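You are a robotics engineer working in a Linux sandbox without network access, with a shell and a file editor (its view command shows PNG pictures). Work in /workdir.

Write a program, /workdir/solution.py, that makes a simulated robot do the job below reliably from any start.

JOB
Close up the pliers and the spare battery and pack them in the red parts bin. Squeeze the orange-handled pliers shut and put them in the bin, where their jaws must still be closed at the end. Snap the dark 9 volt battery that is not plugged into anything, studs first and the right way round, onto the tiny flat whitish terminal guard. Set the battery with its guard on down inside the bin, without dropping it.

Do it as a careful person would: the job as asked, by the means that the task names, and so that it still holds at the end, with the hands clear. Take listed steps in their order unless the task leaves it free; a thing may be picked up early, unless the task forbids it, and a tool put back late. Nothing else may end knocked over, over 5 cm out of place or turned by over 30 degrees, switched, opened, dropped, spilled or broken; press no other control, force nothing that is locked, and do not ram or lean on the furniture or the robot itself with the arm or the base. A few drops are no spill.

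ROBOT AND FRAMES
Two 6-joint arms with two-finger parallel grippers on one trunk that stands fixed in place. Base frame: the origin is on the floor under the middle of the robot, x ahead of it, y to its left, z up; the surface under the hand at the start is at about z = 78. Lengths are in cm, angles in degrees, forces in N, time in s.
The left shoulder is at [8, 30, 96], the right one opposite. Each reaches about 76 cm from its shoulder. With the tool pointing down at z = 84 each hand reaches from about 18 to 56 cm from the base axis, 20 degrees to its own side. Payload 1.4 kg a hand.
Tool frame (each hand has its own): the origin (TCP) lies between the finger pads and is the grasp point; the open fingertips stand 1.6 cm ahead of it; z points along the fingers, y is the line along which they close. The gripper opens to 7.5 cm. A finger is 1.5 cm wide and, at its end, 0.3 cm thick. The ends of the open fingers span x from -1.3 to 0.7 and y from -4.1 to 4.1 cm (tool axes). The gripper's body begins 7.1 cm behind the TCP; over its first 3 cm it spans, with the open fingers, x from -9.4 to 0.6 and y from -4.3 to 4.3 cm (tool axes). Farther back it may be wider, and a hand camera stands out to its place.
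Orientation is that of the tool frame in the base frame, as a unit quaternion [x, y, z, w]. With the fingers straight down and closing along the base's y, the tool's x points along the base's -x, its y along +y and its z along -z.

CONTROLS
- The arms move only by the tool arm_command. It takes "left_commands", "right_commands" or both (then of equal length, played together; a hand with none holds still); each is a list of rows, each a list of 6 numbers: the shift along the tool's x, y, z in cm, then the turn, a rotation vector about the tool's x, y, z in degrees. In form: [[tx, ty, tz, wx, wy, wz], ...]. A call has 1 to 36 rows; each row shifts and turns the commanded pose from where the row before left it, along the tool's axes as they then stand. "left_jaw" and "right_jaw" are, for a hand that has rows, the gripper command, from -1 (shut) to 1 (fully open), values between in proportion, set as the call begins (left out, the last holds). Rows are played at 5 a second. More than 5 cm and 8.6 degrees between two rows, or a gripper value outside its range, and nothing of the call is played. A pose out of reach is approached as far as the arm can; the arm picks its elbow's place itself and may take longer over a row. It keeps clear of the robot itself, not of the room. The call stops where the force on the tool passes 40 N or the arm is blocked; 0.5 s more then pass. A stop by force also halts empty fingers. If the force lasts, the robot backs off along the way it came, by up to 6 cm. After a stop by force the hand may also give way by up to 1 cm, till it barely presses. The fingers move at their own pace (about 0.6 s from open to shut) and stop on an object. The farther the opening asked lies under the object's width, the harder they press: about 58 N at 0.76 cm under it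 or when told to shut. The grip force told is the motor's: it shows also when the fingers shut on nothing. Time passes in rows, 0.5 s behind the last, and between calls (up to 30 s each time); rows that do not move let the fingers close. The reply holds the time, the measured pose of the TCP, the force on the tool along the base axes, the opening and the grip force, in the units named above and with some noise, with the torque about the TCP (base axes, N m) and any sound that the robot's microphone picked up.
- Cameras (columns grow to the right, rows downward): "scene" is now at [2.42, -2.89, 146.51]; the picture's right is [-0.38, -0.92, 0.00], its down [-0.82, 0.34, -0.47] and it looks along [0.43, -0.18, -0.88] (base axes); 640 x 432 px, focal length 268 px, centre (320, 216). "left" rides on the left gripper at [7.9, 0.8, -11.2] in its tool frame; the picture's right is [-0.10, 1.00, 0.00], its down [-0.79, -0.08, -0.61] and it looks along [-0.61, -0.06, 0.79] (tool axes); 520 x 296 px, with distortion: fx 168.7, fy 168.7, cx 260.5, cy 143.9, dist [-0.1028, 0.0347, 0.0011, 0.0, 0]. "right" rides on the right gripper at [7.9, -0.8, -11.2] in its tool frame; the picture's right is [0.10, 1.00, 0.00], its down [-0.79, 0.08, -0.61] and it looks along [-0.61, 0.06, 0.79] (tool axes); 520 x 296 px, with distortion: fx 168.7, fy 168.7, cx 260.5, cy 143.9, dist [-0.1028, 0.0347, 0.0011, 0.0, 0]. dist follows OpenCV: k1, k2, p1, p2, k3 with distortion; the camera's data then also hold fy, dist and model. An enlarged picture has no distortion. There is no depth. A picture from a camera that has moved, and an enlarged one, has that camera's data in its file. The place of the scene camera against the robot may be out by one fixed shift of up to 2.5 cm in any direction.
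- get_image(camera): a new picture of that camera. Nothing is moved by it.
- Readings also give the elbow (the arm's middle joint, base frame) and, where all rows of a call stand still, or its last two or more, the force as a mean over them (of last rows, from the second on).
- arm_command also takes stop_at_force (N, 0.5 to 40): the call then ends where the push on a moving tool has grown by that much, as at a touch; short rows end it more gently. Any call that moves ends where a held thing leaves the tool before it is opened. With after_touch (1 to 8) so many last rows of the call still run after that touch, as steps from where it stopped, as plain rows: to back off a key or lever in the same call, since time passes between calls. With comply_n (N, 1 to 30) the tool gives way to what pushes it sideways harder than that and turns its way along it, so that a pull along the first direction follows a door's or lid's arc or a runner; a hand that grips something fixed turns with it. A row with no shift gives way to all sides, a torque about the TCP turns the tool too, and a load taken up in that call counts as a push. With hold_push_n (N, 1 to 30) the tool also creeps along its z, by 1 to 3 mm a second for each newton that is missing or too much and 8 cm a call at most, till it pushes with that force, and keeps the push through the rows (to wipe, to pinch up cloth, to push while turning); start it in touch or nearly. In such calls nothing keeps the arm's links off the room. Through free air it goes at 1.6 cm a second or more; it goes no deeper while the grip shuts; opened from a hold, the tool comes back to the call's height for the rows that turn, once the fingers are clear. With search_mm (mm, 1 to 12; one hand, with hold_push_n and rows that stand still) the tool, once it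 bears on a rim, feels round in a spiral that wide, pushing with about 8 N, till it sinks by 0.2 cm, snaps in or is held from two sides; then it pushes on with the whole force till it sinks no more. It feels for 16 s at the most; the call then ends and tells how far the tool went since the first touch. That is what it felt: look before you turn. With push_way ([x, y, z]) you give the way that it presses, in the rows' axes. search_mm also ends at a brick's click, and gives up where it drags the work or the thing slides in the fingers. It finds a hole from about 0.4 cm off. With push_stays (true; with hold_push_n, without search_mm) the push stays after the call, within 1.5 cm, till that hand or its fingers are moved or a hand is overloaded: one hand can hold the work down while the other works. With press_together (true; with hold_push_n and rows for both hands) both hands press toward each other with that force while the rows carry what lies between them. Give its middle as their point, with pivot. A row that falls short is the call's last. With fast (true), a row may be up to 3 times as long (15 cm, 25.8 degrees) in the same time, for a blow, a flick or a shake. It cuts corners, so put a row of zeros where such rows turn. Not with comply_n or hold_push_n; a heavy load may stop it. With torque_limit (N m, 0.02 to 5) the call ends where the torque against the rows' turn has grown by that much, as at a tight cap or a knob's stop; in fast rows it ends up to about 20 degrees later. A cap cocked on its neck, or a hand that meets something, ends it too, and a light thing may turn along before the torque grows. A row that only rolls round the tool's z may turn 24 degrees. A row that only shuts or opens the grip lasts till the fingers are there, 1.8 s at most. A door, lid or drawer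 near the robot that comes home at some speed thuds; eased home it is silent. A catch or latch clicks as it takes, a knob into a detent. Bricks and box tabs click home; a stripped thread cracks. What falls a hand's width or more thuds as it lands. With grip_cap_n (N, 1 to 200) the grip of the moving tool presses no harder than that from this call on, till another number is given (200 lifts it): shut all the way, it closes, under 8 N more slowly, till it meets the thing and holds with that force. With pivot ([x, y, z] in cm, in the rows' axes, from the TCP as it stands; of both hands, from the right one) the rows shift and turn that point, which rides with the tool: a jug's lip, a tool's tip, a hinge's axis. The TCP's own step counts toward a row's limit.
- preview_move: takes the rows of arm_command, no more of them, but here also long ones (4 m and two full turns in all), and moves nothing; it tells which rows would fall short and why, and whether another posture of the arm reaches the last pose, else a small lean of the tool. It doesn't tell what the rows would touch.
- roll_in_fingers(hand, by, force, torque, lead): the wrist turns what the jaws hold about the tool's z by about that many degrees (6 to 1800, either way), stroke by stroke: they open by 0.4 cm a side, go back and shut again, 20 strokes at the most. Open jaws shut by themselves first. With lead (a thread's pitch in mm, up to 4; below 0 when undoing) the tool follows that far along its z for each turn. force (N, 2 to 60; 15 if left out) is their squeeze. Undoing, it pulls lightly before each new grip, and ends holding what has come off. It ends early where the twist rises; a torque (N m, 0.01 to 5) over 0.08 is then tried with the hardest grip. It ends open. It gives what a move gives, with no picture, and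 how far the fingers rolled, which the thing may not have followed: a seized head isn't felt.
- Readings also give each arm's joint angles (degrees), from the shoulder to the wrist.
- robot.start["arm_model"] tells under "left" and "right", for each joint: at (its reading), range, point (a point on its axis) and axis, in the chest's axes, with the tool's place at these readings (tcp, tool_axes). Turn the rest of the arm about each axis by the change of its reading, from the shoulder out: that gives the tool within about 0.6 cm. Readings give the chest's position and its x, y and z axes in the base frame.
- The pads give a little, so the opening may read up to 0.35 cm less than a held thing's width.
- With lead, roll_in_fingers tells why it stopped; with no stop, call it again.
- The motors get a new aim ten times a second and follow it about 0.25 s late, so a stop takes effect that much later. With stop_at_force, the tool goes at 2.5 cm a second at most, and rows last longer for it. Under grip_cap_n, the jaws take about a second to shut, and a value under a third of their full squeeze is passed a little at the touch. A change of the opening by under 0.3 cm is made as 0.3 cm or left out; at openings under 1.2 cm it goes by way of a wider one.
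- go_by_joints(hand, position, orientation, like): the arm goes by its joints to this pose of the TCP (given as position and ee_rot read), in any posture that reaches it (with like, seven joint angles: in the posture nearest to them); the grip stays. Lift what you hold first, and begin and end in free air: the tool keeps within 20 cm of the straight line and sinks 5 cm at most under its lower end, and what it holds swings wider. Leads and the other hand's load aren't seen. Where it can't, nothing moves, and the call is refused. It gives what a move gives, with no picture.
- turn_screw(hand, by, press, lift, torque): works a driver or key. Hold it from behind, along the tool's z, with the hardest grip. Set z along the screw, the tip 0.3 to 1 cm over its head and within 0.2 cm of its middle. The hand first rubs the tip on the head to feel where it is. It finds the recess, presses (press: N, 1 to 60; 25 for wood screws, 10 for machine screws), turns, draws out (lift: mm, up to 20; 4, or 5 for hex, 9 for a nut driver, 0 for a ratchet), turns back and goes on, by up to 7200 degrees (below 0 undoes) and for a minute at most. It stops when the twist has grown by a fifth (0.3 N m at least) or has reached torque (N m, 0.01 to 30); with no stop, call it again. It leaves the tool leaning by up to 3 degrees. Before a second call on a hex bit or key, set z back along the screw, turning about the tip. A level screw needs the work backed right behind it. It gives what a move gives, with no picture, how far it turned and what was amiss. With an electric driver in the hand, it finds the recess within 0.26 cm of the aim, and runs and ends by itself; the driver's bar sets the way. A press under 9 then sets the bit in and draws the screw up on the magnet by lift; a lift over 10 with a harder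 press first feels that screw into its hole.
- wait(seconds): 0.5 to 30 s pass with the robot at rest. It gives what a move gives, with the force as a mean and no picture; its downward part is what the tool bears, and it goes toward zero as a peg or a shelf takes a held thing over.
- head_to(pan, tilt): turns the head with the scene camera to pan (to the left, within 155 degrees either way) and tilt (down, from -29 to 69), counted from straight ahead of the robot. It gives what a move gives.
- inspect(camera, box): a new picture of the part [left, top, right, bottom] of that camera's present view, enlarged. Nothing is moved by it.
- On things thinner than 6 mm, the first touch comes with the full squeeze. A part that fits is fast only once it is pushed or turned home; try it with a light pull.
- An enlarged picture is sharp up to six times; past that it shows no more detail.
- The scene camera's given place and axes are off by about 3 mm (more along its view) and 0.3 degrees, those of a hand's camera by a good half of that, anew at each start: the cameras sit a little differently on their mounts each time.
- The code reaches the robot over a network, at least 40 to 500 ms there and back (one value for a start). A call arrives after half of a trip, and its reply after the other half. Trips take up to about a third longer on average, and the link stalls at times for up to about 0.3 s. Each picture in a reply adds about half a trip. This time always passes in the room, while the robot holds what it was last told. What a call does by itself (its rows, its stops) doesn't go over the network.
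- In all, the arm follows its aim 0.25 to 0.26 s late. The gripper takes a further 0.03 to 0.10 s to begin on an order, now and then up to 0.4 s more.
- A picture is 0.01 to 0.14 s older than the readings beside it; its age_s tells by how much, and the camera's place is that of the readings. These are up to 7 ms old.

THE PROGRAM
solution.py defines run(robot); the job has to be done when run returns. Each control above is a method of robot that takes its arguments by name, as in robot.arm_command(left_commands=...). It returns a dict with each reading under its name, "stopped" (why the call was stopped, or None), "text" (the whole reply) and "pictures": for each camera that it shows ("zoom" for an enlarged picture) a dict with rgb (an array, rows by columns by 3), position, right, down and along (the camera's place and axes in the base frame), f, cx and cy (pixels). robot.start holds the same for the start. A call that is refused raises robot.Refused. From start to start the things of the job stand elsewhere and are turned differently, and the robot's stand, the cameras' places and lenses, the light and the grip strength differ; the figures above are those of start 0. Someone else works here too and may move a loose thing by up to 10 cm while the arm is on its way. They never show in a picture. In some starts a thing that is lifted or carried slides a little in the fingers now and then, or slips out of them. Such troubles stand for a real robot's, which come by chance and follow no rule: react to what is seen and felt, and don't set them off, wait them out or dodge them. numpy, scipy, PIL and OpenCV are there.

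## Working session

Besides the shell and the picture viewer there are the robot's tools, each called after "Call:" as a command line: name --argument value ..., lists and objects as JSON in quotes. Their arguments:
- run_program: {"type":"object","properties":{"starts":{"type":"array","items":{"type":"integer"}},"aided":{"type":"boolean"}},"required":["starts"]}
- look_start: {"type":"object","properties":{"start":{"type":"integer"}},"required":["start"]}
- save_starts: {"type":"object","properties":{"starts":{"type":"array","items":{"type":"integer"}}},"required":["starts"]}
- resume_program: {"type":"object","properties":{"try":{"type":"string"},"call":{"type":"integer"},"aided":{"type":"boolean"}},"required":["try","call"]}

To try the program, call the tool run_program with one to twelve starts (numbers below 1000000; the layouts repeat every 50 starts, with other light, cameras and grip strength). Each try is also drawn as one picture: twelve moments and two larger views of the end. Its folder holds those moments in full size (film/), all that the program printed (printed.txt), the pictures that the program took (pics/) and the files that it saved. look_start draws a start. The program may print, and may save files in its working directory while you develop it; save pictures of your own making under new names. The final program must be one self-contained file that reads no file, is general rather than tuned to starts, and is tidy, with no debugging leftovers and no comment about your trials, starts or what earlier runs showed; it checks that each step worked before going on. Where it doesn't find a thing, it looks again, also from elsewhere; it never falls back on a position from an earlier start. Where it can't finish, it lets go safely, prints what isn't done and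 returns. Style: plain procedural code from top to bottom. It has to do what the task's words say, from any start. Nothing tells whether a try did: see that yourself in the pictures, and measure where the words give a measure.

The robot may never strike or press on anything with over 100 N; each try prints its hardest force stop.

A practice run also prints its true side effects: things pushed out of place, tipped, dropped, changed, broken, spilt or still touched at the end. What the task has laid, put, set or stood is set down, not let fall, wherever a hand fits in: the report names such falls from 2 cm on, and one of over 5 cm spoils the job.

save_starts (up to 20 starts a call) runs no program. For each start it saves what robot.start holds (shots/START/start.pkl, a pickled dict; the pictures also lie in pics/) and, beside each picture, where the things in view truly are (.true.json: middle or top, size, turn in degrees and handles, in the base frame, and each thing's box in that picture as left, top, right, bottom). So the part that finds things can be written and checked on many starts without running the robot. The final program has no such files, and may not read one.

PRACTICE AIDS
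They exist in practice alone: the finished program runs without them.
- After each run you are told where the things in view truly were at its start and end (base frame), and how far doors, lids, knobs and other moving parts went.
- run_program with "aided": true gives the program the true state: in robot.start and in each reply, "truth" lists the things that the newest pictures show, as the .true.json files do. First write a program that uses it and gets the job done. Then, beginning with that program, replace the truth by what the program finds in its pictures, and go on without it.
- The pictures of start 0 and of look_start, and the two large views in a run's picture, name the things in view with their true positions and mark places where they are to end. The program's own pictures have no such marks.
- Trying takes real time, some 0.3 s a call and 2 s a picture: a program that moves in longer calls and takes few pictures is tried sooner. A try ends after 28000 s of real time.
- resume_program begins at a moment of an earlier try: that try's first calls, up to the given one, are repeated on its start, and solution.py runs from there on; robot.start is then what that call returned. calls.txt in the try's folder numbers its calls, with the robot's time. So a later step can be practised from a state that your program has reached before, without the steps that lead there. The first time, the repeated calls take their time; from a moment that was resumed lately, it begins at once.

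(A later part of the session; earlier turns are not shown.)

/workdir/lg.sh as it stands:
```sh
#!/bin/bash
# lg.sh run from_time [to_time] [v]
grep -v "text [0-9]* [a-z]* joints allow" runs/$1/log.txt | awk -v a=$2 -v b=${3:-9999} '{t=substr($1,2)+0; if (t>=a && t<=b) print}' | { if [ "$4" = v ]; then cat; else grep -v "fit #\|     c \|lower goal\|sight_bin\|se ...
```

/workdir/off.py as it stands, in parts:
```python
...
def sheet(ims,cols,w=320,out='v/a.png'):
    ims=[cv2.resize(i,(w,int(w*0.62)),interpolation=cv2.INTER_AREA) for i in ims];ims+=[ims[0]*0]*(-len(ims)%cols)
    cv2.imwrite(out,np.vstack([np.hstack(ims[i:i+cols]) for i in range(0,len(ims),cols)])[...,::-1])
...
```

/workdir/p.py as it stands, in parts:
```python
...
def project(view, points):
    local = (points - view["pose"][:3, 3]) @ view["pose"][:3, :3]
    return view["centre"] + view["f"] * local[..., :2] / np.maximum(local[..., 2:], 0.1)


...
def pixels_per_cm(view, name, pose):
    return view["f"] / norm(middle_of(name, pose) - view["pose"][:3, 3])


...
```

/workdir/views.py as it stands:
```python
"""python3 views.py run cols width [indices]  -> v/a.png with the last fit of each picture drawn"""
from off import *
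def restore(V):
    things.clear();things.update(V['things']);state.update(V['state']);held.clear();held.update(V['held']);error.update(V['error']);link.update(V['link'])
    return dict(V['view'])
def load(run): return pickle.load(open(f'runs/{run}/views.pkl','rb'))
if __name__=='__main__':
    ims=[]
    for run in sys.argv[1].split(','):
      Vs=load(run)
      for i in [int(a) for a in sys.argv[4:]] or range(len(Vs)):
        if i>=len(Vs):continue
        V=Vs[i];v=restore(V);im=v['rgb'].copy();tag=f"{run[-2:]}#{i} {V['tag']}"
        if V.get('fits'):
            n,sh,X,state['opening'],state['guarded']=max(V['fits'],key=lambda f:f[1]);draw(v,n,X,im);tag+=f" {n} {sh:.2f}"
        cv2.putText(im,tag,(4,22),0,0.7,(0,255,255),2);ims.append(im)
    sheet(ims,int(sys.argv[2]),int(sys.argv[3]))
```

Call:
run_program --starts '[0,14,22,23,39,3]' --aided true

```text
start 0: the program ran to its end; ended at 214 s after 161 calls; force stops 0; side effects: battery guard/cap is still touched; picture: runs/020_start0/film.png
truly, at the start (base frame, cm): pliers handle middle [27.3, -20.6, 78.9], turned to 30.0 degrees (shut 0.0, open 30.0); orange combination pliers middle [32.5, -18.9, 78.9], turned -66.0 degrees; battery terminal guard middle [35.0, 15.4, 78.3], turned 137.0 degrees; spare 9 volt battery middle [48.0, 20.0, 80.3], turned -90.0 degrees; short red wire middle [54.5, -26.6, 78.2], turned -116.0 degrees; cream surface socket middle [64.9, 30.8, 80.0], turned -84.0 degrees; red parts bin middle [50.0, -7.0, 84.2], turned 0.0 degrees; light blue cable middle [67.6, -35.9, 78.8]; white cable middle [70.4, -40.0, 79.2]; clear-handled screwdriver middle [68.4, -5.5, 78.8], turned 17.0 degrees; white switch third rocker middle [65.0, 4.2, 80.4],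 turned to 7.0 degrees (shut -7.0, open 7.0); tall blue housing middle [56.5, 63.5, 81.2], turned -104.0 degrees; white switch second rocker middle [66.9, 4.1, 80.4], turned to 7.0 degrees (shut -7.0, open 7.0); white triple switch middle [66.9, 4.1, 79.2], turned -93.0 degrees; dark blue cable middle [75.2, -41.0, 78.3]; white switch first rocker middle [68.9, 4.0, 80.4], turned to -7.0 degrees (shut -7.0, open 7.0)
truly, at the end (base frame, cm): pliers handle middle [27.3, -20.6, 78.9], turned to 30.0 degrees (shut 0.0, open 30.0); orange combination pliers middle [32.5, -18.9, 78.9], turned -66.0 degrees; battery terminal guard middle [35.9, 14.9, 82.2], turned 140.0 degrees; spare 9 volt battery middle [36.0, 15.1, 84.6], turned 140.0 degrees; red parts bin middle [50.0, -7.0, 84.2], turned 0.0 degrees; white switch third rocker middle [65.0, 4.2, 80.4], turned to 7.0 degrees (shut -7.0, open 7.0); cream surface socket middle [64.9, 30.8, 80.0], turned -84.0 degrees; white switch second rocker middle [66.9, 4.1, 80.4], turned to 7.0 degrees (shut -7.0, open 7.0); white triple switch middle [66.9, 4.1, 79.2], turned -93.0 degrees; white switch first rocker middle [68.9, 4.0, 80.4], turned to -7.0 degrees (shut -7.0, open 7.0); clear-handled screwdriver middle [68.4, -5.5, 78.8], turned 17.0 degrees; light blue cable middle [67.6, -35.9, 78.8]; single-stripped blue lead middle [71.2, -3.0, 78.2], turned 179.0 degrees; white cable middle [70.4, -40.0, 79.2]
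truly, parts that move: pliers handle turns from 0 (shut) to 30 (open) degrees: 30 at the start, 30 to 30 on the way, 30 at the end; white switch third rocker turns from -7 (shut) to 7 (open) degrees: 7 at the start, 7 to 7 on the way, 7 at the end; white switch second rocker turns from -7 (shut) to 7 (open) degrees: 7 at the start, 7 to 7 on the way, 7 at the end; white switch first rocker turns from -7 (shut) to 7 (open) degrees: -7 at the start, -7 to -7 on the way, -7 at the end

start 14: the program ran to its end; ended at 184 s after 142 calls; force stops 0; side effects: battery guard/cap is still touched; picture: runs/020_start14/film.png
truly, at the start (base frame, cm): pliers handle middle [37.9, -11.8, 78.9], turned to 30.0 degrees (shut 0.0, open 30.0); orange combination pliers middle [43.2, -13.1, 78.9], turned -98.0 degrees; battery terminal guard middle [38.5, 16.9, 78.3], turned 139.0 degrees; spare 9 volt battery middle [58.0, 20.0, 80.3], turned -90.0 degrees; short red wire middle [64.5, -26.6, 78.2], turned -116.0 degrees; red parts bin middle [60.0, -7.0, 84.2], turned 0.0 degrees; cream surface socket middle [74.9, 30.8, 80.0], turned -84.0 degrees; light blue cable middle [77.6, -35.9, 78.8]; white cable middle [80.4, -40.0, 79.2]; clear-handled screwdriver middle [78.4, -5.5, 78.8], turned 17.0 degrees; tall blue housing middle [66.5, 63.5, 81.2], turned -104.0 degrees; white switch third rocker middle [75.0, 4.2, 80.4], turned to 7.0 degrees (shut -7.0, open 7.0)
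truly, at the end (base frame, cm): pliers handle middle [37.9, -11.8, 78.9], turned to 30.0 degrees (shut 0.0, open 30.0); orange combination pliers middle [43.2, -13.1, 78.9], turned -98.0 degrees; battery terminal guard middle [38.4, 16.8, 82.0], turned 138.0 degrees; spare 9 volt battery middle [38.4, 16.8, 84.4], turned 137.0 degrees; red parts bin middle [60.0, -7.0, 84.2], turned 0.0 degrees; white switch third rocker middle [75.0, 4.2, 80.4], turned to 7.0 degrees (shut -7.0, open 7.0); cream surface socket middle [74.9, 30.8, 80.0], turned -84.0 degrees; white switch second rocker middle [76.9, 4.1, 80.4], turned to 7.0 degrees (shut -7.0, open 7.0); white triple switch middle [76.9, 4.1, 79.2], turned -93.0 degrees; white switch first rocker middle [78.9, 4.0, 80.4], turned to -7.0 degrees (shut -7.0, open 7.0); clear-handled screwdriver middle [78.4, -5.5, 78.8], turned 17.0 degrees
truly, parts that move: pliers handle turns from 0 (shut) to 30 (open) degrees: 30 at the start, 30 to 30 on the way, 30 at the end; white switch third rocker turns from -7 (shut) to 7 (open) degrees: 7 at the start, 7 to 7 on the way, 7 at the end; white switch second rocker turns from -7 (shut) to 7 (open) degrees: 7 at the start, 7 to 7 on the way, 7 at the end; white switch first rocker turns from -7 (shut) to 7 (open) degrees: -7 at the start, -7 to -7 on the way, -7 at the end

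start 22: the program ran to its end; ended at 151 s after 114 calls; force stops 0; side effects: battery guard/cap is still touched; picture: runs/020_start22/film.png
truly, at the start (base frame, cm): pliers handle middle [32.0, -14.5, 78.9], turned to 30.0 degrees (shut 0.0, open 30.0); orange combination pliers middle [37.4, -15.5, 78.9], turned -95.0 degrees; battery terminal guard middle [43.0, 4.3, 78.3], turned 51.0 degrees; spare 9 volt battery middle [53.0, 20.0, 80.3], turned -90.0 degrees; short red wire middle [59.5, -26.6, 78.2], turned -116.0 degrees; red parts bin middle [55.0, -7.0, 84.2], turned 0.0 degrees; cream surface socket middle [69.9, 30.8, 80.0], turned -84.0 degrees; light blue cable middle [72.6, -35.9, 78.8]; white cable middle [75.4, -40.0, 79.2]; clear-handled screwdriver middle [73.4, -5.5, 78.8], turned 17.0 degrees; tall blue housing middle [61.5, 63.5, 81.2], turned -104.0 degrees; white switch third rocker middle [70.0, 4.2, 80.4], turned to 7.0 degrees (shut -7.0, open 7.0); white switch second rocker middle [71.9, 4.1, 80.4], turned to 7.0 degrees (shut -7.0, open 7.0); white triple switch middle [71.9, 4.1, 79.2], turned -93.0 degrees; dark blue cable middle [80.2, -41.0, 78.3]; white switch first rocker middle [73.9, 4.0, 80.4], turned to -7.0 degrees (shut -7.0, open 7.0)
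truly, at the end (base frame, cm): pliers handle middle [32.0, -14.5, 78.9], turned to 30.0 degrees (shut 0.0, open 30.0); orange combination pliers middle [37.4, -15.5, 78.9], turned -95.0 degrees; reject bin top [55.0, -7.0, 78.4], turned 0.0 degrees; battery terminal guard middle [43.0, 4.3, 78.3], turned 51.0 degrees; spare 9 volt battery middle [42.6, 4.5, 85.4], turned 51.0 degrees; red parts bin middle [55.0, -7.0, 84.2], turned 0.0 degrees; white switch third rocker middle [70.0, 4.2, 80.4], turned to 7.0 degrees (shut -7.0, open 7.0); white switch second rocker middle [71.9, 4.1, 80.4], turned to 7.0 degrees (shut -7.0, open 7.0); white triple switch middle [71.9, 4.1, 79.2], turned -93.0 degrees; clear-handled screwdriver middle [73.4, -5.5, 78.8], turned 17.0 degrees; white switch first rocker middle [73.9, 4.0, 80.4], turned to -7.0 degrees (shut -7.0, open 7.0); single-stripped blue lead middle [76.2, -3.0, 78.2], turned 179.0 degrees; cream surface socket middle [69.9, 30.8, 80.0], turned -84.0 degrees; light blue cable middle [72.6, -35.9, 78.8]; white cable middle [75.4, -40.0, 79.2]
truly, parts that move: pliers handle turns from 0 (shut) to 30 (open) degrees: 30 at the start, 30 to 30 on the way, 30 at the end; white switch third rocker turns from -7 (shut) to 7 (open) degrees: 7 at the start, 7 to 7 on the way, 7 at the end; white switch second rocker turns from -7 (shut) to 7 (open) degrees: 7 at the start, 7 to 7 on the way, 7 at the end; white switch first rocker turns from -7 (shut) to 7 (open) degrees: -7 at the start, -7 to -7 on the way, -7 at the end

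start 23: the program ran to its end; ended at 523 s after 552 calls; force stops 0; side effects: battery guard/cap is still touched; picture: runs/020_start23/film.png
truly, at the start (base frame, cm): pliers handle middle [34.1, -21.5, 78.9], turned to 30.0 degrees (shut 0.0, open 30.0); orange combination pliers middle [39.4, -20.3, 78.9], turned -71.0 degrees; battery terminal guard middle [49.5, 8.2, 78.3], turned -129.0 degrees; spare 9 volt battery middle [58.0, 25.0, 80.3], turned -90.0 degrees; short red wire middle [64.5, -21.6, 78.2], turned -116.0 degrees; red parts bin middle [60.0, -2.0, 84.2], turned 0.0 degrees; cream surface socket middle [74.9, 35.8, 80.0], turned -84.0 degrees; light blue cable middle [77.6, -30.9, 78.8]; white cable middle [80.4, -35.0, 79.2]; white triple switch middle [76.9, 9.1, 79.2], turned -93.0 degrees
truly, at the end (base frame, cm): pliers handle middle [34.1, -21.5, 78.9], turned to 30.0 degrees (shut 0.0, open 30.0); orange combination pliers middle [39.4, -20.3, 78.9], turned -71.0 degrees; battery terminal guard middle [49.4, 8.2, 78.3], turned -129.0 degrees; spare 9 volt battery middle [48.7, 7.0, 83.0], turned -129.0 degrees; red parts bin middle [60.1, -2.0, 84.3], turned -1.0 degrees; cream surface socket middle [74.9, 35.8, 80.0], turned -84.0 degrees
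truly, parts that move: pliers handle turns from 0 (shut) to 30 (open) degrees: 30 at the start, 30 to 30 on the way, 30 at the end; white switch first rocker turns from -7 (shut) to 7 (open) degrees: -7 at the start, -7 to -7 on the way, -7 at the end; white switch third rocker turns from -7 (shut) to 7 (open) degrees: 7 at the start, 7 to 7 on the way, 7 at the end; white switch second rocker turns from -7 (shut) to 7 (open) degrees: 7 at the start, 7 to 7 on the way, 7 at the end

start 39: the program ran to its end; ended at 309 s after 268 calls; force stops 0; side effects: battery guard/cap is still touched; picture: runs/020_start39/film.png
truly, at the start (base frame, cm): pliers handle middle [29.7, -6.9, 78.9], turned to 30.0 degrees (shut 0.0, open 30.0); orange combination pliers middle [34.3, -9.7, 78.9], turned -116.0 degrees; battery terminal guard middle [46.1, 12.1, 78.3], turned -6.0 degrees; spare 9 volt battery middle [53.0, 25.0, 80.3], turned -90.0 degrees; short red wire middle [59.5, -21.6, 78.2], turned -116.0 degrees; cream surface socket middle [69.9, 35.8, 80.0], turned -84.0 degrees; red parts bin middle [55.0, -2.0, 84.2], turned 0.0 degrees; light blue cable middle [72.6, -30.9, 78.8]; white cable middle [75.4, -35.0, 79.2]; white triple switch middle [71.9, 9.1, 79.2], turned -93.0 degrees; dark blue cable middle [80.2, -36.0, 78.3]
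truly, at the end (base frame, cm): pliers handle middle [29.7, -6.9, 78.9], turned to 30.0 degrees (shut 0.0, open 30.0); orange combination pliers middle [34.3, -9.7, 78.9], turned -116.0 degrees; battery terminal guard middle [45.6, 12.1, 78.3], turned -7.0 degrees; spare 9 volt battery middle [45.7, 12.5, 81.0], turned -6.0 degrees; red parts bin middle [55.0, -2.0, 84.2], turned 0.0 degrees; white triple switch middle [71.9, 9.1, 79.2], turned -93.0 degrees; cream surface socket middle [69.9, 35.8, 80.0], turned -84.0 degrees; light blue cable middle [72.6, -30.9, 78.8]; white cable middle [75.4, -35.0, 79.2]
truly, parts that move: pliers handle turns from 0 (shut) to 30 (open) degrees: 30 at the start, 30 to 30 on the way, 30 at the end; white switch first rocker turns from -7 (shut) to 7 (open) degrees: -7 at the start, -7 to -7 on the way, -7 at the end; white switch second rocker turns from -7 (shut) to 7 (open) degrees: 7 at the start, 7 to 7 on the way, 7 at the end; white switch third rocker turns from -7 (shut) to 7 (open) degrees: 7 at the start, 7 to 7 on the way, 7 at the end

start 3: the program ran to its end; ended at 287 s after 212 calls; force stops 0; side effects: battery guard/cap is still touched; picture: runs/020_start3/film.png
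truly, at the start (base frame, cm): pliers handle middle [31.3, -22.8, 78.9], turned to 30.0 degrees (shut 0.0, open 30.0); orange combination pliers middle [36.8, -23.0, 78.9], turned -86.0 degrees; battery terminal guard middle [48.4, -1.7, 78.3], turned 179.0 degrees; spare 9 volt battery middle [58.0, 15.0, 80.3], turned -90.0 degrees; short red wire middle [64.5, -31.6, 78.2], turned -116.0 degrees; red parts bin middle [59.6, -6.5, 84.2], turned 3.0 degrees; cream surface socket middle [74.9, 25.8, 80.0], turned -84.0 degrees; tall blue housing middle [66.5, 58.5, 81.2], turned -104.0 degrees; light blue cable middle [77.6, -40.9, 78.8]; white cable middle [80.4, -45.0, 79.2]
truly, at the end (base frame, cm): pliers handle middle [31.3, -22.8, 78.9], turned to 30.0 degrees (shut 0.0, open 30.0); orange combination pliers middle [36.8, -23.0, 78.9], turned -86.0 degrees; battery terminal guard middle [49.2, -1.6, 78.3], turned 178.0 degrees; spare 9 volt battery middle [49.4, -2.1, 81.0], turned -174.0 degrees; red parts bin middle [59.7, -6.5, 84.3], turned 3.0 degrees; white switch third rocker middle [75.0, -0.8, 80.4], turned to 7.0 degrees (shut -7.0, open 7.0); white switch second rocker middle [76.9, -0.9, 80.4], turned to 7.0 degrees (shut -7.0, open 7.0); white triple switch middle [76.9, -0.9, 79.2], turned -93.0 degrees; white switch first rocker middle [78.9, -1.0, 80.4], turned to -7.0 degrees (shut -7.0, open 7.0); cream surface socket middle [74.9, 25.8, 80.0], turned -84.0 degrees
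truly, parts that move: pliers handle turns from 0 (shut) to 30 (open) degrees: 30 at the start, 30 to 30 on the way, 30 at the end; white switch third rocker turns from -7 (shut) to 7 (open) degrees: 7 at the start, 7 to 7 on the way, 7 at the end; white switch second rocker turns from -7 (shut) to 7 (open) degrees: 7 at the start, 7 to 7 on the way, 7 at the end; white switch first rocker turns from -7 (shut) to 7 (open) degrees: -7 at the start, -7 to -7 on the way, -7 at the end
Traceback (most recent call last):
  File "solution.py", line 1303, in run
    try: (globals().get('experiment') or _run)(_Robot(robot))
         ~~~~~~~~~~~~~~~~~~~~~~~~~~~~~~~~~~~~~^^^^^^^^^^^^^^^
  File "solution.py", line 1314, in experiment
    snap_battery();break
    ~~~~~~~~~~~~^^
  File "solution.py", line 1182, in snap_battery
    if seat_battery(tilt):
       ~~~~~~~~~~~~^^^^^^
  File "solution.py", line 1169, in seat_battery
    hop(hand, change)
    ~~~^^^^^^^^^^^^^^
  File "solution.py", line 898, in hop
    play(hand, as_read(hand, tool_poses(hand, np.vstack([up[0] + (up - up[0]) * (0, 1, 0, 0, 0, 0), down]))))
    ~~~~^^^^^^^^^^^^^^^^^^^^^^^^^^^^^^^^^^^^^^^^^^^^^^^^^^^^^^^^^^^^^^^^^^^^^^^^^^^^^^^^^^^^^^^^^^^^^^^^^^^^^
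  File "solution.py", line 1288, in play
    try: _play(hand, way)
         ~~~~~^^^^^^^^^^^
  File "solution.py", line 832, in play
    note(link["robot"].arm_command(**{hand + "_commands": np.c_[steps[:, :3, 3], rotation_vector(steps[:, :3, :3])].tolist()}))
         ~~~~~~~~~~~~~~~~~~~~~~~~~^^^^^^^^^^^^^^^^^^^^^^^^^^^^^^^^^^^^^^^^^^^^^^^^^^^^^^^^^^^^^^^^^^^^^^^^^^^^^^^^^^^^^^^^^^^^
  File "solution.py", line 1245, in call
    t = _time.time(); r = s.see(getattr(s.r, k)(**kw)); _N[0] += 1
                                ~~~~~~~~~~~~~~~^^^^^^
Refused: row 5 steps farther than a row can; nothing moved
```

```bash
cd /workdir && for s in 0 14 22; do echo == $s; W=230 ./lg.sh 020_start$s 20 | grep -v "^\[[0-9]*\] find\|truth"; done
```

```text
== 0
[21] route -> left to [47.04 20.72 86.67] q [-12. 38. 77. 54. -0. -15.] least 2.47 top 98 call 16
[26] look -> left battery [47.41 20.76 78. ] y-89.9 t0.0 err [-0.51 0.76 0.28] [ 3.37 -0.51 -3.11] TRUE [48.0, 20.0, 80.3] y-90.0 t0
[31] look -> left battery [47.46 20.95 78. ] y-89.7 t0.0 err [-0.51 0.75 0.22] [ 3.5 -0.58 -3.11] TRUE [48.0, 20.0, 80.3] y-90.0 t0
[39] lower -> left height -0.23 off [-0.04 0. -0.23] [0.09 0.22 0.06] F [-1.6, 0.1, 0.0]
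[46] check_grip -> slid 0.10 gap 2.53 in tool [0.5 0.08 4.49] now [47.45 21.03 81.85] y-89.7 t0.2 TRUE [47.9, 20.2, 84.2] y-90.0 t0
[46] choose -> battery left width 2.53 grip z [-0. 0.18 -0.98] goal [34.05 16.03 78.6 ] y137.1 t0.0 final True
[49] route -> left to [ 38.85 -17.59 97.34] q [-40. 47. 93. -55. -54. -43.] least 3.55 top 101 call 43
[60] check_grip -> slid 0.05 gap 2.53 in tool [0.5 0.03 4.49] now [ 37.82 -21.95 96.68] y172.2 t81.5 TRUE [39.8, -21.6, 96.7] y176.0 t85
[64] choose -> battery left width 2.53 grip z [-0. 0.18 -0.98] goal [34.05 16.03 78.6 ] y137.1 t0.0 final True
[64] route -> left to [34.22 16.28 87.1 ] q [-27. 14. 113. 53. -13. 103.] least 3.96 top 105 call 53
[76] check_grip -> slid 0.06 gap 2.53 in tool [0.48 0.02 4.48] now [34.03 16.09 82.65] y136.9 t0.7 TRUE [35.2, 15.1, 85.2] y136.0 t2
[76] look -> left guard [34.39 15.96 78. ] y137.4 t0.0 err [0.02 0.11 0.11] [ 3.76 -1.62 -4.22] TRUE [35.0, 15.4, 78.3] y137.0 t0
[81] look -> left guard [34.53 16.07 78. ] y137.5 t0.0 err [ 0.01 0.11 -0.01] [ 3.74 -1.64 -4.22] TRUE [35.0, 15.4, 78.3] y137.0 t0
[92] lower -> left height -0.43 off [-0.02 -0.03 -0.39] [-0. 0.12 0.04] F [-3.5, 1.4, 4.2]
[92] misfit -> off [-0.08 -0.31 0. ] yaw 0.0 F [-3.5, 1.4, 4.2] TRUE [35.2, 15.7, 80.9] y138.0 t1 [35.1, 15.4, 78.3] y137.0 t0
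[97] misfit -> off [-0.58 -0.05 0. ] yaw -0.3 F [1.6, 0.7, 4.3] TRUE [35.8, 15.4, 81.0] y138.0 t2 [35.3, 15.3, 78.3] y137.0 t0
[101] misfit -> off [ 0.26 -0.23 0. ] yaw 0.3 F [0.3, 0.7, 4.0] TRUE [35.2, 15.3, 81.0] y138.0 t2 [35.5, 15.1, 78.3] y137.0 t0
[105] misfit -> off [ 0.24 -0.11 0. ] yaw -0.0 F [-0.6, 1.3, 4.0] TRUE [35.4, 15.1, 80.9] y138.0 t2 [35.7, 14.9, 78.3] y137.0 t0
[110] misfit -> off [ 0.2 -0.31 0. ] yaw -0.1 F [0.8, 1.1, 4.4] TRUE [35.7, 15.1, 80.9] y138.0 t2 [35.9, 14.8, 78.3] y137.0 t0
[114] misfit -> off [-0.02 0.31 0. ] yaw 0.3 F [-0.4, 1.1, 2.0] TRUE [35.8, 14.7, 81.0] y138.0 t2 [35.9, 14.9, 78.3] y137.0 t0
[126] check_grip -> slid 0.03 gap 2.53 in tool [0.47 0.06 4.5 ] now [35.17 15.23 82.35] y137.3 t1.1 TRUE [35.8, 15.0, 84.6] y138.0 t2
[126] look -> left guard [35.32 15.43 78. ] y137.6 t0.0 err [0.01 0.11 0.05] [ 3.71 -1.65 -4.22] TRUE [35.9, 14.9, 78.3] y138.0 t0
[130] look -> left guard [35.41 15.49 78. ] y137.6 t0.0 err [ 0.01 0.12 -0.05] [ 3.69 -1.68 -4.22] TRUE [35.9, 14.9, 78.3] y138.0 t0
[142] lower -> left height -0.49 off [ 0.09 0.06 -0.46] [ 0.17 0.06 -0.05] F [-1.8, -0.2, 3.5]
[142] misfit -> off [-0.24 -0.17 0. ] yaw 0.8 F [-1.8, -0.2, 3.5] TRUE [36.2, 15.2, 80.9] y138.0 t1 [35.9, 14.9, 78.3] y138.0 t0
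[146] misfit -> off [ 0.2 -0.47 0. ] yaw -0.6 F [0.5, 0.4, 4.1] TRUE [35.8, 15.4, 80.9] y139.0 t1 [35.9, 14.9, 78.3] y138.0 t0
[151] misfit -> off [0.27 0.12 0. ] yaw 1.0 F [-0.1, 0.0, 3.8] TRUE [36.0, 14.9, 80.9] y138.0 t1 [36.2, 15.0, 78.3] y138.0 t0
[155] misfit -> off [-0.19 -0.14 0. ] yaw 0.6 F [1.0, 0.2, 4.6] TRUE [36.2, 15.0, 80.9] y139.0 t1 [36.1, 14.8, 78.3] y139.0 t0
[160] misfit -> off [ 0.05 -0.07 0. ] yaw -0.2 F [1.4, 0.9, 3.2] TRUE [36.1, 14.9, 80.9] y140.0 t1 [36.1, 14.8, 78.3] y139.0 t0
[164] misfit -> off [-0.29 0.22 0. ] yaw 0.1 F [1.5, -0.5, 5.8] TRUE [36.3, 14.8, 80.9] y140.0 t1 [36.0, 14.9, 78.3] y139.0 t0
[175] check_grip -> slid 0.07 gap 2.53 in tool [0.49 0.02 4.49] now [35.03 15.26 82.33] y139.2 t0.9 TRUE [35.8, 15.0, 84.5] y140.0 t1
[175] look -> left guard [35.35 15.42 78. ] y139.1 t0.0 err [0.01 0.12 0.06] [ 3.67 -1.7 -4.21] TRUE [36.0, 14.9, 78.3] y139.0 t0
[180] look -> left guard [35.53 15.49 78. ] y139.1 t0.0 err [ 0. 0.12 -0.08] [ 3.65 -1.73 -4.21] TRUE [36.0, 14.9, 78.3] y139.0 t0
[190] lower -> left height -0.38 off [ 0.05 0.04 -0.36] [-0.01 0.01 0.07] F [-2.3, 0.0, 2.9]
[190] misfit -> off [-0.19 -0.15 0. ] yaw 0.3 F [-2.3, 0.0, 2.9] TRUE [36.3, 15.3, 80.9] y140.0 t6 [36.0, 14.9, 78.3] y139.0 t0
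[194] misfit -> off [-0.22 -0.49 0. ] yaw -0.1 F [0.3, 0.3, 3.4] TRUE [36.4, 15.6, 80.9] y140.0 t5 [36.0, 14.9, 78.3] y139.0 t0
[198] misfit -> off [-0.02 0.07 0. ] yaw 0.6 F [1.5, 0.3, 2.6] TRUE [36.2, 15.1, 80.9] y140.0 t5 [36.1, 14.9, 78.3] y139.0 t0
[198] press goal [35.79 15.7 83.12]
[201] text 154 heard: snap
[201] !! arm_command 154 None snap
[206] press -> True
[213] check_grip -> slid 0.12 gap 2.53 in tool [0.53 0.04 4.44] now [35.18 15.17 82.43] y139.5 t4.8 TRUE [36.0, 15.1, 84.6] y140.0 t6
[213] END calls 161 real 349 cpu 10 {'head_to': (1, 1.43), 'get_image': (1, 0.99), 'arm_command': (114, 2.52), 'inspect': (41, 0.95), 'wait': (4, 1.8)}
== 14
[23] route -> left to [58.36 21.72 86.61] q [-12. 56. 48. 55. 6. -8.] least 2.39 top 99 call 16
[30] look -> left battery [58.93 21.82 78. ] y-90.3 t0.0 err [ 0.4 2.08 -0.06] [-1.78 1.56 2.23] TRUE [58.0, 20.0, 80.3] y-90.0 t0
[33] look -> left battery [58.96 21.94 78. ] y-90.1 t0.0 err [ 0.41 2.07 -0.14] [-1.66 1.6 2.23] TRUE [58.0, 20.0, 80.3] y-90.0 t0
[44] lower -> left height -0.10 off [-0.02 0.05 -0.1 ] [0.13 0.04 0.1 ] F [-7.0, 1.0, 1.2]
[51] check_grip -> slid 0.05 gap 2.52 in tool [ 1.16 -0.04 4.4 ] now [59.17 21.96 82.07] y-90.1 t0.1 TRUE [58.2, 19.9, 84.3] y-90.0 t0
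[51] choose -> battery left width 2.52 grip z [-0. 0.34 -0.94] goal [51. 18. 78.] y180.0 t0.0 final False
[56] route -> left to [40.88 4.27 87.14] q [-17. 38. 114. -17. -64. -43.] least 2.71 top 99 call 43
[66] check_grip -> slid 0.04 gap 2.52 in tool [ 1.18 -0.07 4.39] now [39.97 -0.01 85.99] y-97.3 t73.4 TRUE [39.8, 0.8, 86.9] y-92.0 t73
[70] choose -> battery left width 2.52 grip z [-0. 0.35 -0.94] goal [42. 3. 78.] y180.0 t0.0 final False
[70] route -> left to [42.07 3.41 86.53] q [-38. 39. 78. 51. -14. 53.] least 3.47 top 95 call 52
[80] check_grip -> slid 0.10 gap 2.52 in tool [1.24 0.01 4.42] now [42.08 2.97 81.97] y-179.9 t0.1 TRUE [41.4, 2.0, 84.3] y-179.0 t2
[94] lower -> left height -0.04 off [-0.01 -0.05 0.01] [-0.24 -0.07 -0.1 ] F [-4.7, 3.2, 2.4]
[102] look -> left battery [42.05 2.71 78. ] y179.6 t0.0 err [0.4 2.06 0.01] [-1.56 1.55 2.23] TRUE [41.4, 2.1, 80.3] y-179.0 t0
[102] choose -> battery left width 1.7 grip z [-0.34 0. -0.94] goal [38.94 18.53 78.6 ] y138.8 t0.0 final True
[105] route -> left to [41.66 2.71 86.61] q [-42. 38. 80. 46. 15. -37.] least 2.41 top 89 call 80
[113] look -> left battery [41.77 3.79 78. ] y-179.0 t0.0 err [-0.15 2.06 -0.17] [-0.38 0.37 2.98] TRUE [41.4, 2.1, 80.3] y-179.0 t0
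[119] look -> left battery [41.93 3.87 78. ] y-179.1 t0.0 err [-0.15 2.06 -0.2 ] [-0.37 0.4 2.98] TRUE [41.4, 2.1, 80.3] y-179.0 t0
[130] lower -> left height -0.12 off [-0.12 -0.03 -0.12] [ 0.16 0.13 -0.22] F [1.0, -1.3, 0.0]
[137] check_grip -> slid 0.13 gap 1.62 in tool [ 1.24 -0.01 4.27] now [41.72 4.13 81.87] y-179.2 t0.5 TRUE [41.2, 2.3, 84.1] y-179.0 t0
[137] choose -> battery left width 1.62 grip z [-0.34 -0. -0.94] goal [38.94 18.53 78.6 ] y138.8 t0.0 final True
[137] route -> left to [38.73 18.72 87.04] q [-21. 14. 113. 34. -7. 22.] least 4.00 top 87 call 108
[142] check_grip -> slid 0.08 gap 1.62 in tool [1.31 0.02 4.31] now [38.93 18.62 82.52] y138.9 t0.2 TRUE [38.4, 16.9, 85.0] y139.0 t1
[142] look -> left guard [38.94 18.53 78. ] y138.8 t0.0 err [-0.23 1.8 -0.3 ] [-0.4 0.37 2.36] TRUE [38.5, 16.9, 78.3] y139.0 t0
[147] look -> left guard [38.89 18.44 78. ] y138.7 t0.0 err [-0.23 1.8 -0.19] [-0.42 0.39 2.36] TRUE [38.5, 16.9, 78.3] y139.0 t0
[159] lower -> left height -0.31 off [ 0.11 -0.09 -0.26] [-0.13 -0.2 -0.01] F [-1.1, 0.1, 4.4]
[159] misfit -> off [-0.02 -0.23 0. ] yaw -1.2 F [-1.1, 0.1, 4.4] TRUE [38.6, 17.1, 80.9] y139.0 t1 [38.6, 16.8, 78.3] y139.0 t0
[163] misfit -> off [ 0.08 -0.38 0. ] yaw -0.4 F [0.8, 0.7, 4.1] TRUE [38.6, 17.2, 80.9] y138.0 t1 [38.7, 16.8, 78.3] y139.0 t0
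[168] misfit -> off [ 0.04 -0.02 0. ] yaw -0.0 F [1.1, 0.5, 3.6] TRUE [38.7, 16.8, 80.9] y138.0 t1 [38.6, 16.8, 78.3] y138.0 t0
[168] press goal [38.82 18.13 83.11]
[170] text 135 heard: snap
[170] !! arm_command 135 None snap
[176] press -> True
[183] check_grip -> slid 0.10 gap 1.62 in tool [1.27 0.04 4.22] now [38.76 18.16 82.24] y137.1 t0.9 TRUE [38.4, 16.9, 84.4] y137.0 t1
[183] END calls 142 real 265 cpu 13 {'head_to': (1, 1.24), 'get_image': (1, 0.8), 'arm_command': (105, 1.97), 'inspect': (28, 1.01), 'wait': (7, 1.82)}
== 22
[23] route -> left to [53.89 21.48 86.7 ] q [ -7. 46. 64. 66. 1. -97.] least 2.59 top 98 call 17
[32] look -> left battery [53.88 21.58 78. ] y-89.3 t0.0 err [ 1. 2.08 -0.12] [-0.47 3.5 1.88] TRUE [53.0, 20.0, 80.3] y-90.0 t0
[36] look -> left battery [53.96 21.56 78. ] y-89.9 t0.0 err [ 0.98 2.08 -0.3 ] [-0.49 3.29 1.87] TRUE [53.0, 20.0, 80.3] y-90.0 t0
[45] lower -> left height -0.03 off [-0.08 0.02 -0.03] [ 0.08 -0.03 -0.06] F [-0.4, -1.4, 1.7]
[52] check_grip -> slid 0.13 gap 1.63 in tool [-0.17 -0.05 4.62] now [53.92 21.68 82.02] y-89.8 t0.5 TRUE [53.0, 20.0, 84.2] y-91.0 t1
[52] choose -> battery left width 1.63 grip z [-0.01 -0.01 -1. ] goal [43.79 5.71 78.6 ] y51.4 t0.0 final True
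[56] route -> left to [ 36.27 -15.44 97.1 ] q [-42. 42. 97. -34. -54. -95.] least 3.82 top 101 call 44
[68] check_grip -> slid 0.12 gap 1.63 in tool [-0.06 -0.08 4.6 ] now [ 35.93 -20.07 96.3 ] y176.0 t82.8 TRUE [36.2, -20.1, 95.4] y176.0 t79
[71] choose -> battery left width 1.63 grip z [-0.03 -0.01 -1. ] goal [43.79 5.71 78.6 ] y51.4 t0.0 final True
[71] route -> left to [43.94 5.83 87.2 ] q [-41. 41. 73. 63. 1. 89.] least 2.01 top 99 call 54
[86] check_grip -> slid 0.14 gap 1.63 in tool [-0.06 0.04 4.64] now [43.88 5.5 82.61] y51.4 t0.8 TRUE [43.0, 4.3, 85.1] y50.0 t6
[86] look -> left guard [44.13 5.84 78. ] y51.6 t0.0 err [ 0.9 2.48 -1.13] [0.36 0.45 0.97] TRUE [43.0, 4.3, 78.3] y51.0 t0
[86] Trouble the guard lies the other way round
[86] route -> left to [36.9 40.48 97.87] q [ 25. -1. 105. 63. -33. 66.] least 2.50 top 98 call 64
[95] choose -> battery left width 1.63 grip z [-0.04 -0. -1. ] goal [43.79 5.71 78.6 ] y51.4 t0.0 final True
[95] route -> left to [43.89 5.94 87.23] q [-39. 43. 70. 64. -1. 91.] least 2.03 top 99 call 75
[112] check_grip -> slid 0.03 gap 1.63 in tool [-0.06 0.05 4.66] now [43.66 5.47 82.65] y50.7 t0.6 TRUE [44.2, 4.3, 84.6] y49.0 t4
[112] look -> left guard [43.87 5.63 78. ] y51.8 t0.0 err [ 0.84 2.24 -0.52] [0.89 1.1 1.38] TRUE [43.0, 4.3, 78.3] y51.0 t0
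[112] Trouble the guard lies the other way round
[112] route -> left to [36.84 40.24 98.48] q [ 25. -1. 105. 63. -33. 66.] least 3.77 top 98 call 82
[124] choose -> battery left width 1.63 grip z [-0.04 0. -1. ] goal [43.8 5.72 78.6 ] y51.5 t0.0 final True
[124] route -> left to [43.92 5.95 87.25] q [-39. 44. 70. 64. -1. 91.] least 1.98 top 100 call 95
[142] check_grip -> slid 0.06 gap 1.63 in tool [-0.05 0.06 4.7 ] now [43.16 5.16 82.68] y52.0 t2.9 TRUE [42.1, 4.0, 85.5] y52.0 t2
[142] route -> left to [43.92 5.95 87.25] q [-38. 39. 74. 64. -6. 91.] least 1.98 top 88 call 104
[149] check_grip -> slid 0.02 gap 1.63 in tool [-0.04 0.05 4.7 ] now [43.74 5.68 82.5 ] y51.3 t0.2 TRUE [42.6, 4.5, 85.4] y51.0 t2
[149] look -> left guard [44.1 5.64 78. ] y51.7 t0.0 err [ 0.76 1.71 -1.07] [ 3.93 -0. 0.92] TRUE [43.0, 4.3, 78.3] y51.0 t0
[149] Trouble the guard lies the other way round
[149] END calls 114 real 253 cpu 28 {'head_to': (1, 1.38), 'get_image': (1, 0.81), 'arm_command': (64, 2.5), 'inspect': (44, 1.17), 'wait': (4, 1.83)}
```

```bash
cd /workdir && for s in 23 39 3; do echo == $s; W=170 ./lg.sh 020_start$s 20 | grep -v "^\[[0-9]*\] find\|truth\|look ->\|check_grip\|  File\|^ " | cut -c1-150 | head -42; done
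```

```text
== 23
[20] route -> left to [57.07 26.31 86.61] q [-6. 52. 57. 52. 0. -8.] least 2.39 top 99 call 17
[38] lower -> left height -0.38 off [-0.03 0.01 -0.38] [ 0.23 -0.02 -0.24] F [6.4, -0.4, 0.0]
[44] choose -> battery left width 2.52 grip z [-0. 0.34 -0.94] goal [48. 21. 78.] y180.0 t0.0 final False
[48] route -> left to [ 38.58 -21.84 87.63] q [-45. 68. 85. -63. -38. -97.] least 3.16 top 99 call 46
[63] choose -> battery left width 2.52 grip z [-0.01 0.35 -0.94] goal [42. -6. 78.] y-90.0 t0.0 final False
[63] route -> left to [41.42 -6. 86.15] q [-47. 52. 55. 58. 14. -48.] least 2.85 top 98 call 56
[84] lower -> left height 0.14 off [-0.06 -0.1 0.15] [-0.03 0.1 -0.03] F [-5.2, 6.4, -0.8]
[90] choose -> battery right width 1.7 grip z [-0.64 0. -0.77] goal [48.61 9.29 78.6 ] y-129.5 t0.0 final True
[90] route -> left to [35.76 39.02 98.84] q [ 25. -1. 105. 63. -33. 66.] least 3.42 top 99 call 82
[103] route -> right to [41.83 -6.71 86.44] q [ 23. 30. 98. 35. 38. -58.] least 2.34 top 100 call 89
[120] lower -> right height 0.05 off [0.01 0.13 0.05] [ 0.2 -0.09 0.18] F [2.9, -0.2, 0.7]
[126] choose -> battery right width 1.63 grip z [-0.64 0. -0.77] goal [48.61 9.29 78.6 ] y-129.5 t0.0 final True
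[126] route -> right to [48.39 8.91 87.1 ] q [40. 50. 63. 31. 7. -6.] least 1.19 top 89 call 114
[132] route -> right to [48.39 8.91 87.1 ] q [39. 49. 65. 29. 7. -7.] least 1.19 top 89 call 119
[151] lower -> right height 1.40 off [-0.14 -0. 1.36] [-0.15 0.21 0.2 ] F [-9.1, -7.6, -1.0]
[151] Trouble the guard cannot be seen under the battery
[151] route -> right to [ 34.72 -36.49 97.01] q [-25. -1. 105. 63. 33. -66.] least 3.24 top 105 call 146
[166] choose -> battery right width 1.63 grip z [-0.63 -0. -0.78] goal [ 48. -21. 78.] y120.0 t0.0 final False
[166] route -> right to [ 47.78 -20.6 86.4 ] q [ 21. 39. 79. 59. -36. 81.] least 3.23 top 99 call 162
[191] lower -> right height -0.19 off [ 0.06 0.07 -0.14] [-0.18 -0.17 0.24] F [-4.8, -2.3, 3.1]
[197] choose -> battery right width 1.7 grip z [-0.64 0. -0.77] goal [48.59 9.28 78.6 ] y-129.5 t0.0 final True
[201] route -> right to [ 47.92 -20.58 86.44] q [ 21. 40. 79. 60. -37. 82.] least 2.30 top 89 call 190
[212] lower -> right height -0.07 off [ 0.07 0.15 -0.07] [ 0.15 -0.11 0.12] F [-4.3, -1.6, 1.6]
[218] choose -> battery right width 1.63 grip z [-0.64 0. -0.77] goal [ 48. -21. 78.] y120.0 t0.0 final False
[218] route -> right to [ 47.84 -20.72 86.35] q [ 21. 40. 79. 60. -37. 83.] least 3.04 top 86 call 211
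[234] lower -> right height 0.07 off [ 0.14 -0.05 0.14] [-0.07 -0.51 0.06] F [5.4, 3.8, 1.7]
[240] choose -> battery right width 1.7 grip z [-0.64 0. -0.77] goal [48.59 9.28 78.6 ] y-129.5 t0.0 final True
[243] route -> right to [ 48.13 -20.9 86.44] q [ 21. 40. 80. 59. -37. 82.] least 2.30 top 89 call 239
[256] lower -> right height -0.11 off [-0.13 0.03 -0.11] [0.11 0.37 0.08] F [-0.3, -0.4, 0.5]
[262] choose -> battery right width 1.63 grip z [-0.63 -0. -0.77] goal [48.59 9.28 78.6 ] y-129.5 t0.0 final True
[262] route -> right to [48.43 9.06 86.79] q [41. 50. 64. 29. 6. -3.] least 1.05 top 90 call 262
[273] route -> right to [48.43 9.06 86.79] q [39. 50. 63. 31. 7. -7.] least 1.05 top 89 call 271
[300] lower -> right height -1.01 off [ 0.07 -0.01 -1.01] [ 0.2 -0.03 0.01] F [-8.0, -5.8, 1.1]
[300] Trouble the guard cannot be seen under the battery
[300] route -> right to [ 34.68 -36.55 99.5 ] q [-25. -1. 105. 63. 33. -66.] least 3.04 top 107 call 307
[314] choose -> battery right width 1.63 grip z [-0.62 -0. -0.78] goal [ 48. -21. 78.] y120.0 t0.0 final False
[314] route -> right to [ 47.84 -20.81 86.32] q [ 20. 39. 81. 57. -35. 79.] least 3.46 top 99 call 323
[339] lower -> right height 0.26 off [ 0.02 -0.07 0.28] [-0.14 0.01 -0.19] F [-3.2, -1.9, 2.5]
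[345] choose -> battery right width 1.7 grip z [-0.64 0. -0.77] goal [48.51 9.28 78.6 ] y-129.5 t0.0 final True
[349] route -> right to [ 47.94 -20.76 86.44] q [ 21. 40. 80. 58. -37. 81.] least 2.30 top 89 call 350
[359] lower -> right height 0.06 off [-0.01 0.05 0.06] [ 0.11 -0.14 0.11] F [-1.2, -1.0, 2.6]
[365] choose -> battery right width 1.63 grip z [-0.64 -0.01 -0.77] goal [ 48. -21. 78.] y120.0 t0.0 final False
== 39
[22] route -> left to [53.42 23.98 86.67] q [ -9. 57. 46. 79. -10. 81.] least 2.46 top 100 call 16
[41] lower -> left height -0.16 off [-0.09 0.05 -0.16] [0.1 0.46 0.07] F [1.7, 0.7, 1.0]
[48] choose -> battery left width 1.63 grip z [ 0.18 0.01 -0.98] goal [48. 21. 78.] y0.0 t0.0 final False
[52] route -> left to [ 33.1 -13.8 88.78] q [-39. 50. 110. -57. -60. -86.] least 3.19 top 103 call 43
[70] choose -> battery left width 1.63 grip z [ 0.19 0.01 -0.98] goal [33. 6. 78.] y-120.0 t0.0 final False
[70] route -> left to [33.05 6.29 86.45] q [-41. 24. 101. 56. -13. 79.] least 3.30 top 97 call 54
[96] lower -> left height 0.21 off [-0.03 -0.03 0.21] [-0.12 -0.15 -0.04] F [-1.1, 1.4, 3.0]
[103] choose -> battery left width 2.6 grip z [ 0. 0. -1.] goal [46.21 10.72 78.6 ] y-6.4 t0.0 final True
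[107] route -> left to [32.89 6.01 86.7 ] q [-39. 34. 87. 61. -2. -9.] least 2.58 top 91 call 84
[126] lower -> left height 0.03 off [-0.04 -0.03 0.03] [ 0.04 -0. -0. ] F [0.9, 0.6, 2.2]
[133] choose -> battery left width 2.54 grip z [-0.01 -0.01 -1. ] goal [46.21 10.72 78.6 ] y-6.4 t0.0 final True
[133] route -> left to [46.31 10.6 87.22] q [ -18. 43. 69. 71. -1. -100.] least 1.21 top 89 call 109
[145] route -> left to [46.31 10.6 87.22] q [ -19. 43. 69. 73. 1. -102.] least 1.21 top 88 call 118
[172] lower -> left height -0.23 off [ 0.03 -0.01 -0.19] [-0.21 -0.01 -0.03] F [-1.8, 0.5, 2.2]
[172] misfit -> off [-0.24 0.02 0. ] yaw -0.0 F [-1.8, 0.5, 2.2] TRUE [46.3, 12.2, 80.9] y-7.0 t2 [45.9, 12.1, 78.3] y-6.0 t0
[176] Trouble the guard cannot be seen under the battery
[176] route -> left to [36.32 36.65 99.39] q [ 25. -1. 105. 63. -33. 66.] least 3.45 top 99 call 150
[190] choose -> battery left width 2.53 grip z [-0.01 -0.02 -1. ] goal [46.03 10.69 78.6 ] y-6.8 t0.0 final True
[190] route -> left to [46.16 10.68 87.17] q [ -19. 43. 73. 68. -2. -102.] least 1.32 top 100 call 164
[209] route -> left to [46.16 10.68 87.17] q [ -19. 42. 72. 71. -0. -102.] least 1.32 top 88 call 174
[238] lower -> left height -0.27 off [ 0. -0.13 -0.27] [-0.21 0.12 0.13] F [-5.4, 2.0, 1.8]
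[238] misfit -> off [-0.29 -0.04 0. ] yaw -0.6 F [-5.4, 2.0, 1.8] TRUE [46.2, 12.1, 80.9] y-6.0 t2 [45.8, 12.0, 78.3] y-6.0 t0
[243] Trouble the guard cannot be seen under the battery
[243] route -> left to [36.36 36.66 99.4 ] q [ 25. -1. 105. 63. -33. 66.] least 2.97 top 99 call 209
[256] choose -> battery left width 2.53 grip z [-0.01 -0.02 -1. ] goal [45.7 10.61 78.6 ] y-6.3 t0.0 final True
[256] route -> left to [45.8 10.6 87.16] q [ -19. 42. 75. 67. -2. -103.] least 1.28 top 100 call 224
[277] route -> left to [45.8 10.6 87.16] q [ -19. 41. 73. 70. 0. -103.] least 1.28 top 88 call 235
[304] lower -> left height -0.32 off [ 0.04 -0.06 -0.29] [-0.36 -0.08 -0.08] F [1.3, -0.1, 2.3]
[304] misfit -> off [-0.1 -0.07 0. ] yaw 0.1 F [1.3, -0.1, 2.3] TRUE [45.8, 12.2, 80.9] y-6.0 t2 [45.7, 11.9, 78.3] y-6.0 t0
[308] Trouble the guard cannot be seen under the battery
[308] END calls 268 real 509 cpu 35 {'head_to': (1, 1.32), 'get_image': (1, 0.88), 'arm_command': (185, 2.05), 'inspect': (74, 0.99), 'wait': (7, 1.63
== 3
[25] route -> left to [57.6 12.98 86.61] q [-17. 54. 50. 54. 7. -20.] least 2.39 top 99 call 17
[48] lower -> left height -0.04 off [-0.1 0.14 -0.04] [ 0.45 -0.03 0.19] F [-8.9, 2.6, -0.2]
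[56] choose -> battery left width 2.54 grip z [-0.01 0.35 -0.94] goal [54. 15. 78.] y180.0 t0.0 final False
[60] route -> left to [ 38.44 -14.21 98.06] q [-35. 40. 85. 2. -61. -59.] least 2.96 top 102 call 47
[73] choose -> battery left width 2.54 grip z [-0.01 0.36 -0.93] goal [36. -9. 78.] y150.0 t0.0 final False
[73] route -> left to [36.06 -8.67 86.75] q [-49. 41. 74. 53. -20. 67.] least 3.47 top 98 call 55
[95] lower -> left height 0.09 off [-0.01 -0.01 0.13] [-0.21 0.05 -0.22] F [0.3, -0.6, 2.4]
[102] choose -> battery left width 1.7 grip z [-0.64 0. -0.77] goal [48.31 -3.8 78.6 ] y179.8 t0.0 final True
[107] route -> left to [35.47 -8.91 86.44] q [-56. 25. 108. 8. 19. -25.] least 2.34 top 89 call 81
[130] lower -> left height 0.04 off [ 0.07 -0.01 0.04] [ 0.05 -0.15 0.05] F [0.0, -0.8, 1.1]
[137] choose -> battery left width 1.64 grip z [-0.64 -0.01 -0.77] goal [48.31 -3.8 78.6 ] y179.8 t0.0 final True
[137] route -> left to [47.82 -3.9 87.01] q [-43. 37. 84. 25. 24. -39.] least 2.24 top 87 call 108
[158] lower -> left height -0.23 off [-0.16 -0.05 -0.18] [ 0.17 0.14 -0.21] F [-0.5, 1.2, -0.8]
[158] misfit -> off [ 0.21 -0.11 0. ] yaw -0.7 F [-0.5, 1.2, -0.8] TRUE [48.1, -1.6, 81.0] y179.0 t2 [48.4, -1.7, 78.3] y179.0 t0
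[162] misfit -> off [-0.06 -0.32 0. ] yaw -0.0 F [-0.1, -0.1, 1.5] TRUE [48.3, -1.3, 81.0] y178.0 t3 [48.3, -1.6, 78.3] y179.0 t0
[167] misfit -> off [ 0. -0.25 0. ] yaw -0.6 F [-0.9, 0.9, 1.1] TRUE [48.3, -1.5, 81.0] y179.0 t3 [48.4, -1.7, 78.3] y179.0 t0
[171] misfit -> off [ 0.05 -0.1 0. ] yaw 1.2 F [-0.2, 0.1, 1.6] TRUE [48.4, -1.7, 81.0] y178.0 t3 [48.5, -1.8, 78.3] y179.0 t0
[176] misfit -> off [ 0.1 -0.08 0. ] yaw 0.3 F [0.4, 0.2, 2.1] TRUE [48.4, -1.8, 81.0] y179.0 t3 [48.5, -1.9, 78.3] y179.0 t0
[180] misfit -> off [0.04 0. 0. ] yaw 0.2 F [-0.4, -0.3, 3.4] TRUE [48.4, -1.8, 81.0] y180.0 t3 [48.6, -1.8, 78.3] y180.0 t0
[180] press goal [47.8 -4.16 83.05]
[197] press -> False
[220] lower -> left height -0.27 off [ 0.14 -0.1 -0.26] [-0.42 -0.21 0.09] F [-5.8, 4.5, 1.5]
[220] misfit -> off [0.24 0.19 0. ] yaw -0.4 F [-5.8, 4.5, 1.5] TRUE [48.5, -2.3, 81.0] y-179.0 t3 [48.8, -2.2, 78.3] y-180.0 t0
[224] misfit -> off [ 0.09 -0.19 0. ] yaw 1.8 F [2.1, -1.5, 3.0] TRUE [48.5, -1.5, 81.0] y-179.0 t4 [48.6, -1.6, 78.3] y-177.0 t0
[228] misfit -> off [ 0.24 -0.34 0. ] yaw 0.3 F [0.8, 0.6, 2.3] TRUE [48.5, -1.4, 81.0] y-178.0 t4 [48.8, -1.7, 78.3] y-176.0 t0
[233] misfit -> off [ 0.14 -0.1 0. ] yaw 0.8 F [0.3, 0.8, 3.6] TRUE [48.8, -1.8, 81.0] y-177.0 t4 [49.0, -1.8, 78.3] y-176.0 t0
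[238] misfit -> off [ 0.23 -0.13 0. ] yaw 0.5 F [-1.1, 0.6, 2.5] TRUE [48.9, -1.9, 81.0] y-176.0 t4 [49.2, -2.0, 78.3] y-175.0 t0
[242] misfit -> off [ 0.12 -0.3 0. ] yaw -0.4 F [-3.5, 3.8, 2.9] TRUE [49.2, -2.0, 81.0] y-176.0 t4 [49.4, -2.2, 78.3] y-175.0 t0
[272] lower -> left height -0.35 off [ 0.07 -0.03 -0.28] [ 0.04 -0.12 0.01] F [-3.5, 2.8, 0.9]
[272] misfit -> off [ 0.18 -0.01 0. ] yaw 0.9 F [-3.5, 2.8, 0.9] TRUE [49.4, -2.2, 81.0] y-175.0 t6 [49.7, -2.4, 78.3] y-174.0 t0
[277] misfit -> off [ 0.33 -0.71 0. ] yaw 0.6 F [1.0, -0.2, 2.8] TRUE [49.3, -1.4, 80.8] y-174.0 t6 [49.5, -2.2, 78.3] y-173.0 t0
[281] misfit -> off [-0.24 -0.07 0. ] yaw 0.2 F [-0.4, 1.2, 1.7] TRUE [49.6, -2.0, 81.1] y-174.0 t6 [49.5, -2.2, 78.3] y-173.0 t0
[286] misfit -> off [-0.29 0.69 0. ] yaw -8.9 F [1.3, -0.2, 3.1] TRUE [49.4, -2.1, 81.0] y-174.0 t6 [49.2, -1.6, 78.3] y178.0 t0
[286] Traceback (most recent call last):
[286] END calls 211 real 447 cpu 22 {'head_to': (1, 1.4), 'get_image': (1, 1.21), 'arm_command': (155, 2.33), 'inspect': (47, 0.96), 'wait': (7, 1.73)
```

```bash
cd /workdir && cat > t23.py <<'E'
from views import *
import glob
ims=[]
for run in sorted(glob.glob('runs/020_*')):
  run=run[5:];n=0
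  for i,V in enumerate(load(run)):
    g=[f for f in V.get('fits',[]) if f[0]=='guard']
    if g and n<3:
        v=restore(V);X=max(g,key=lambda f:f[1])[2];n+=1
        u=project(v,X[:3,3]);r=int(3.2*pixels_per_cm(v,'guard',X))
        im=cv2.resize(cv2.getRectSubPix(v['rgb'],(2*r,int(1.24*r)),tuple(u)),(260,161))
        cv2.putText(im,f"{run[-2:]} #{i} {V['tag']}",(4,16),0,0.5,(0,255,255),1);ims.append(im)
sheet(ims,6,260)
E
python3 t23.py
```

```text
(no output)
```

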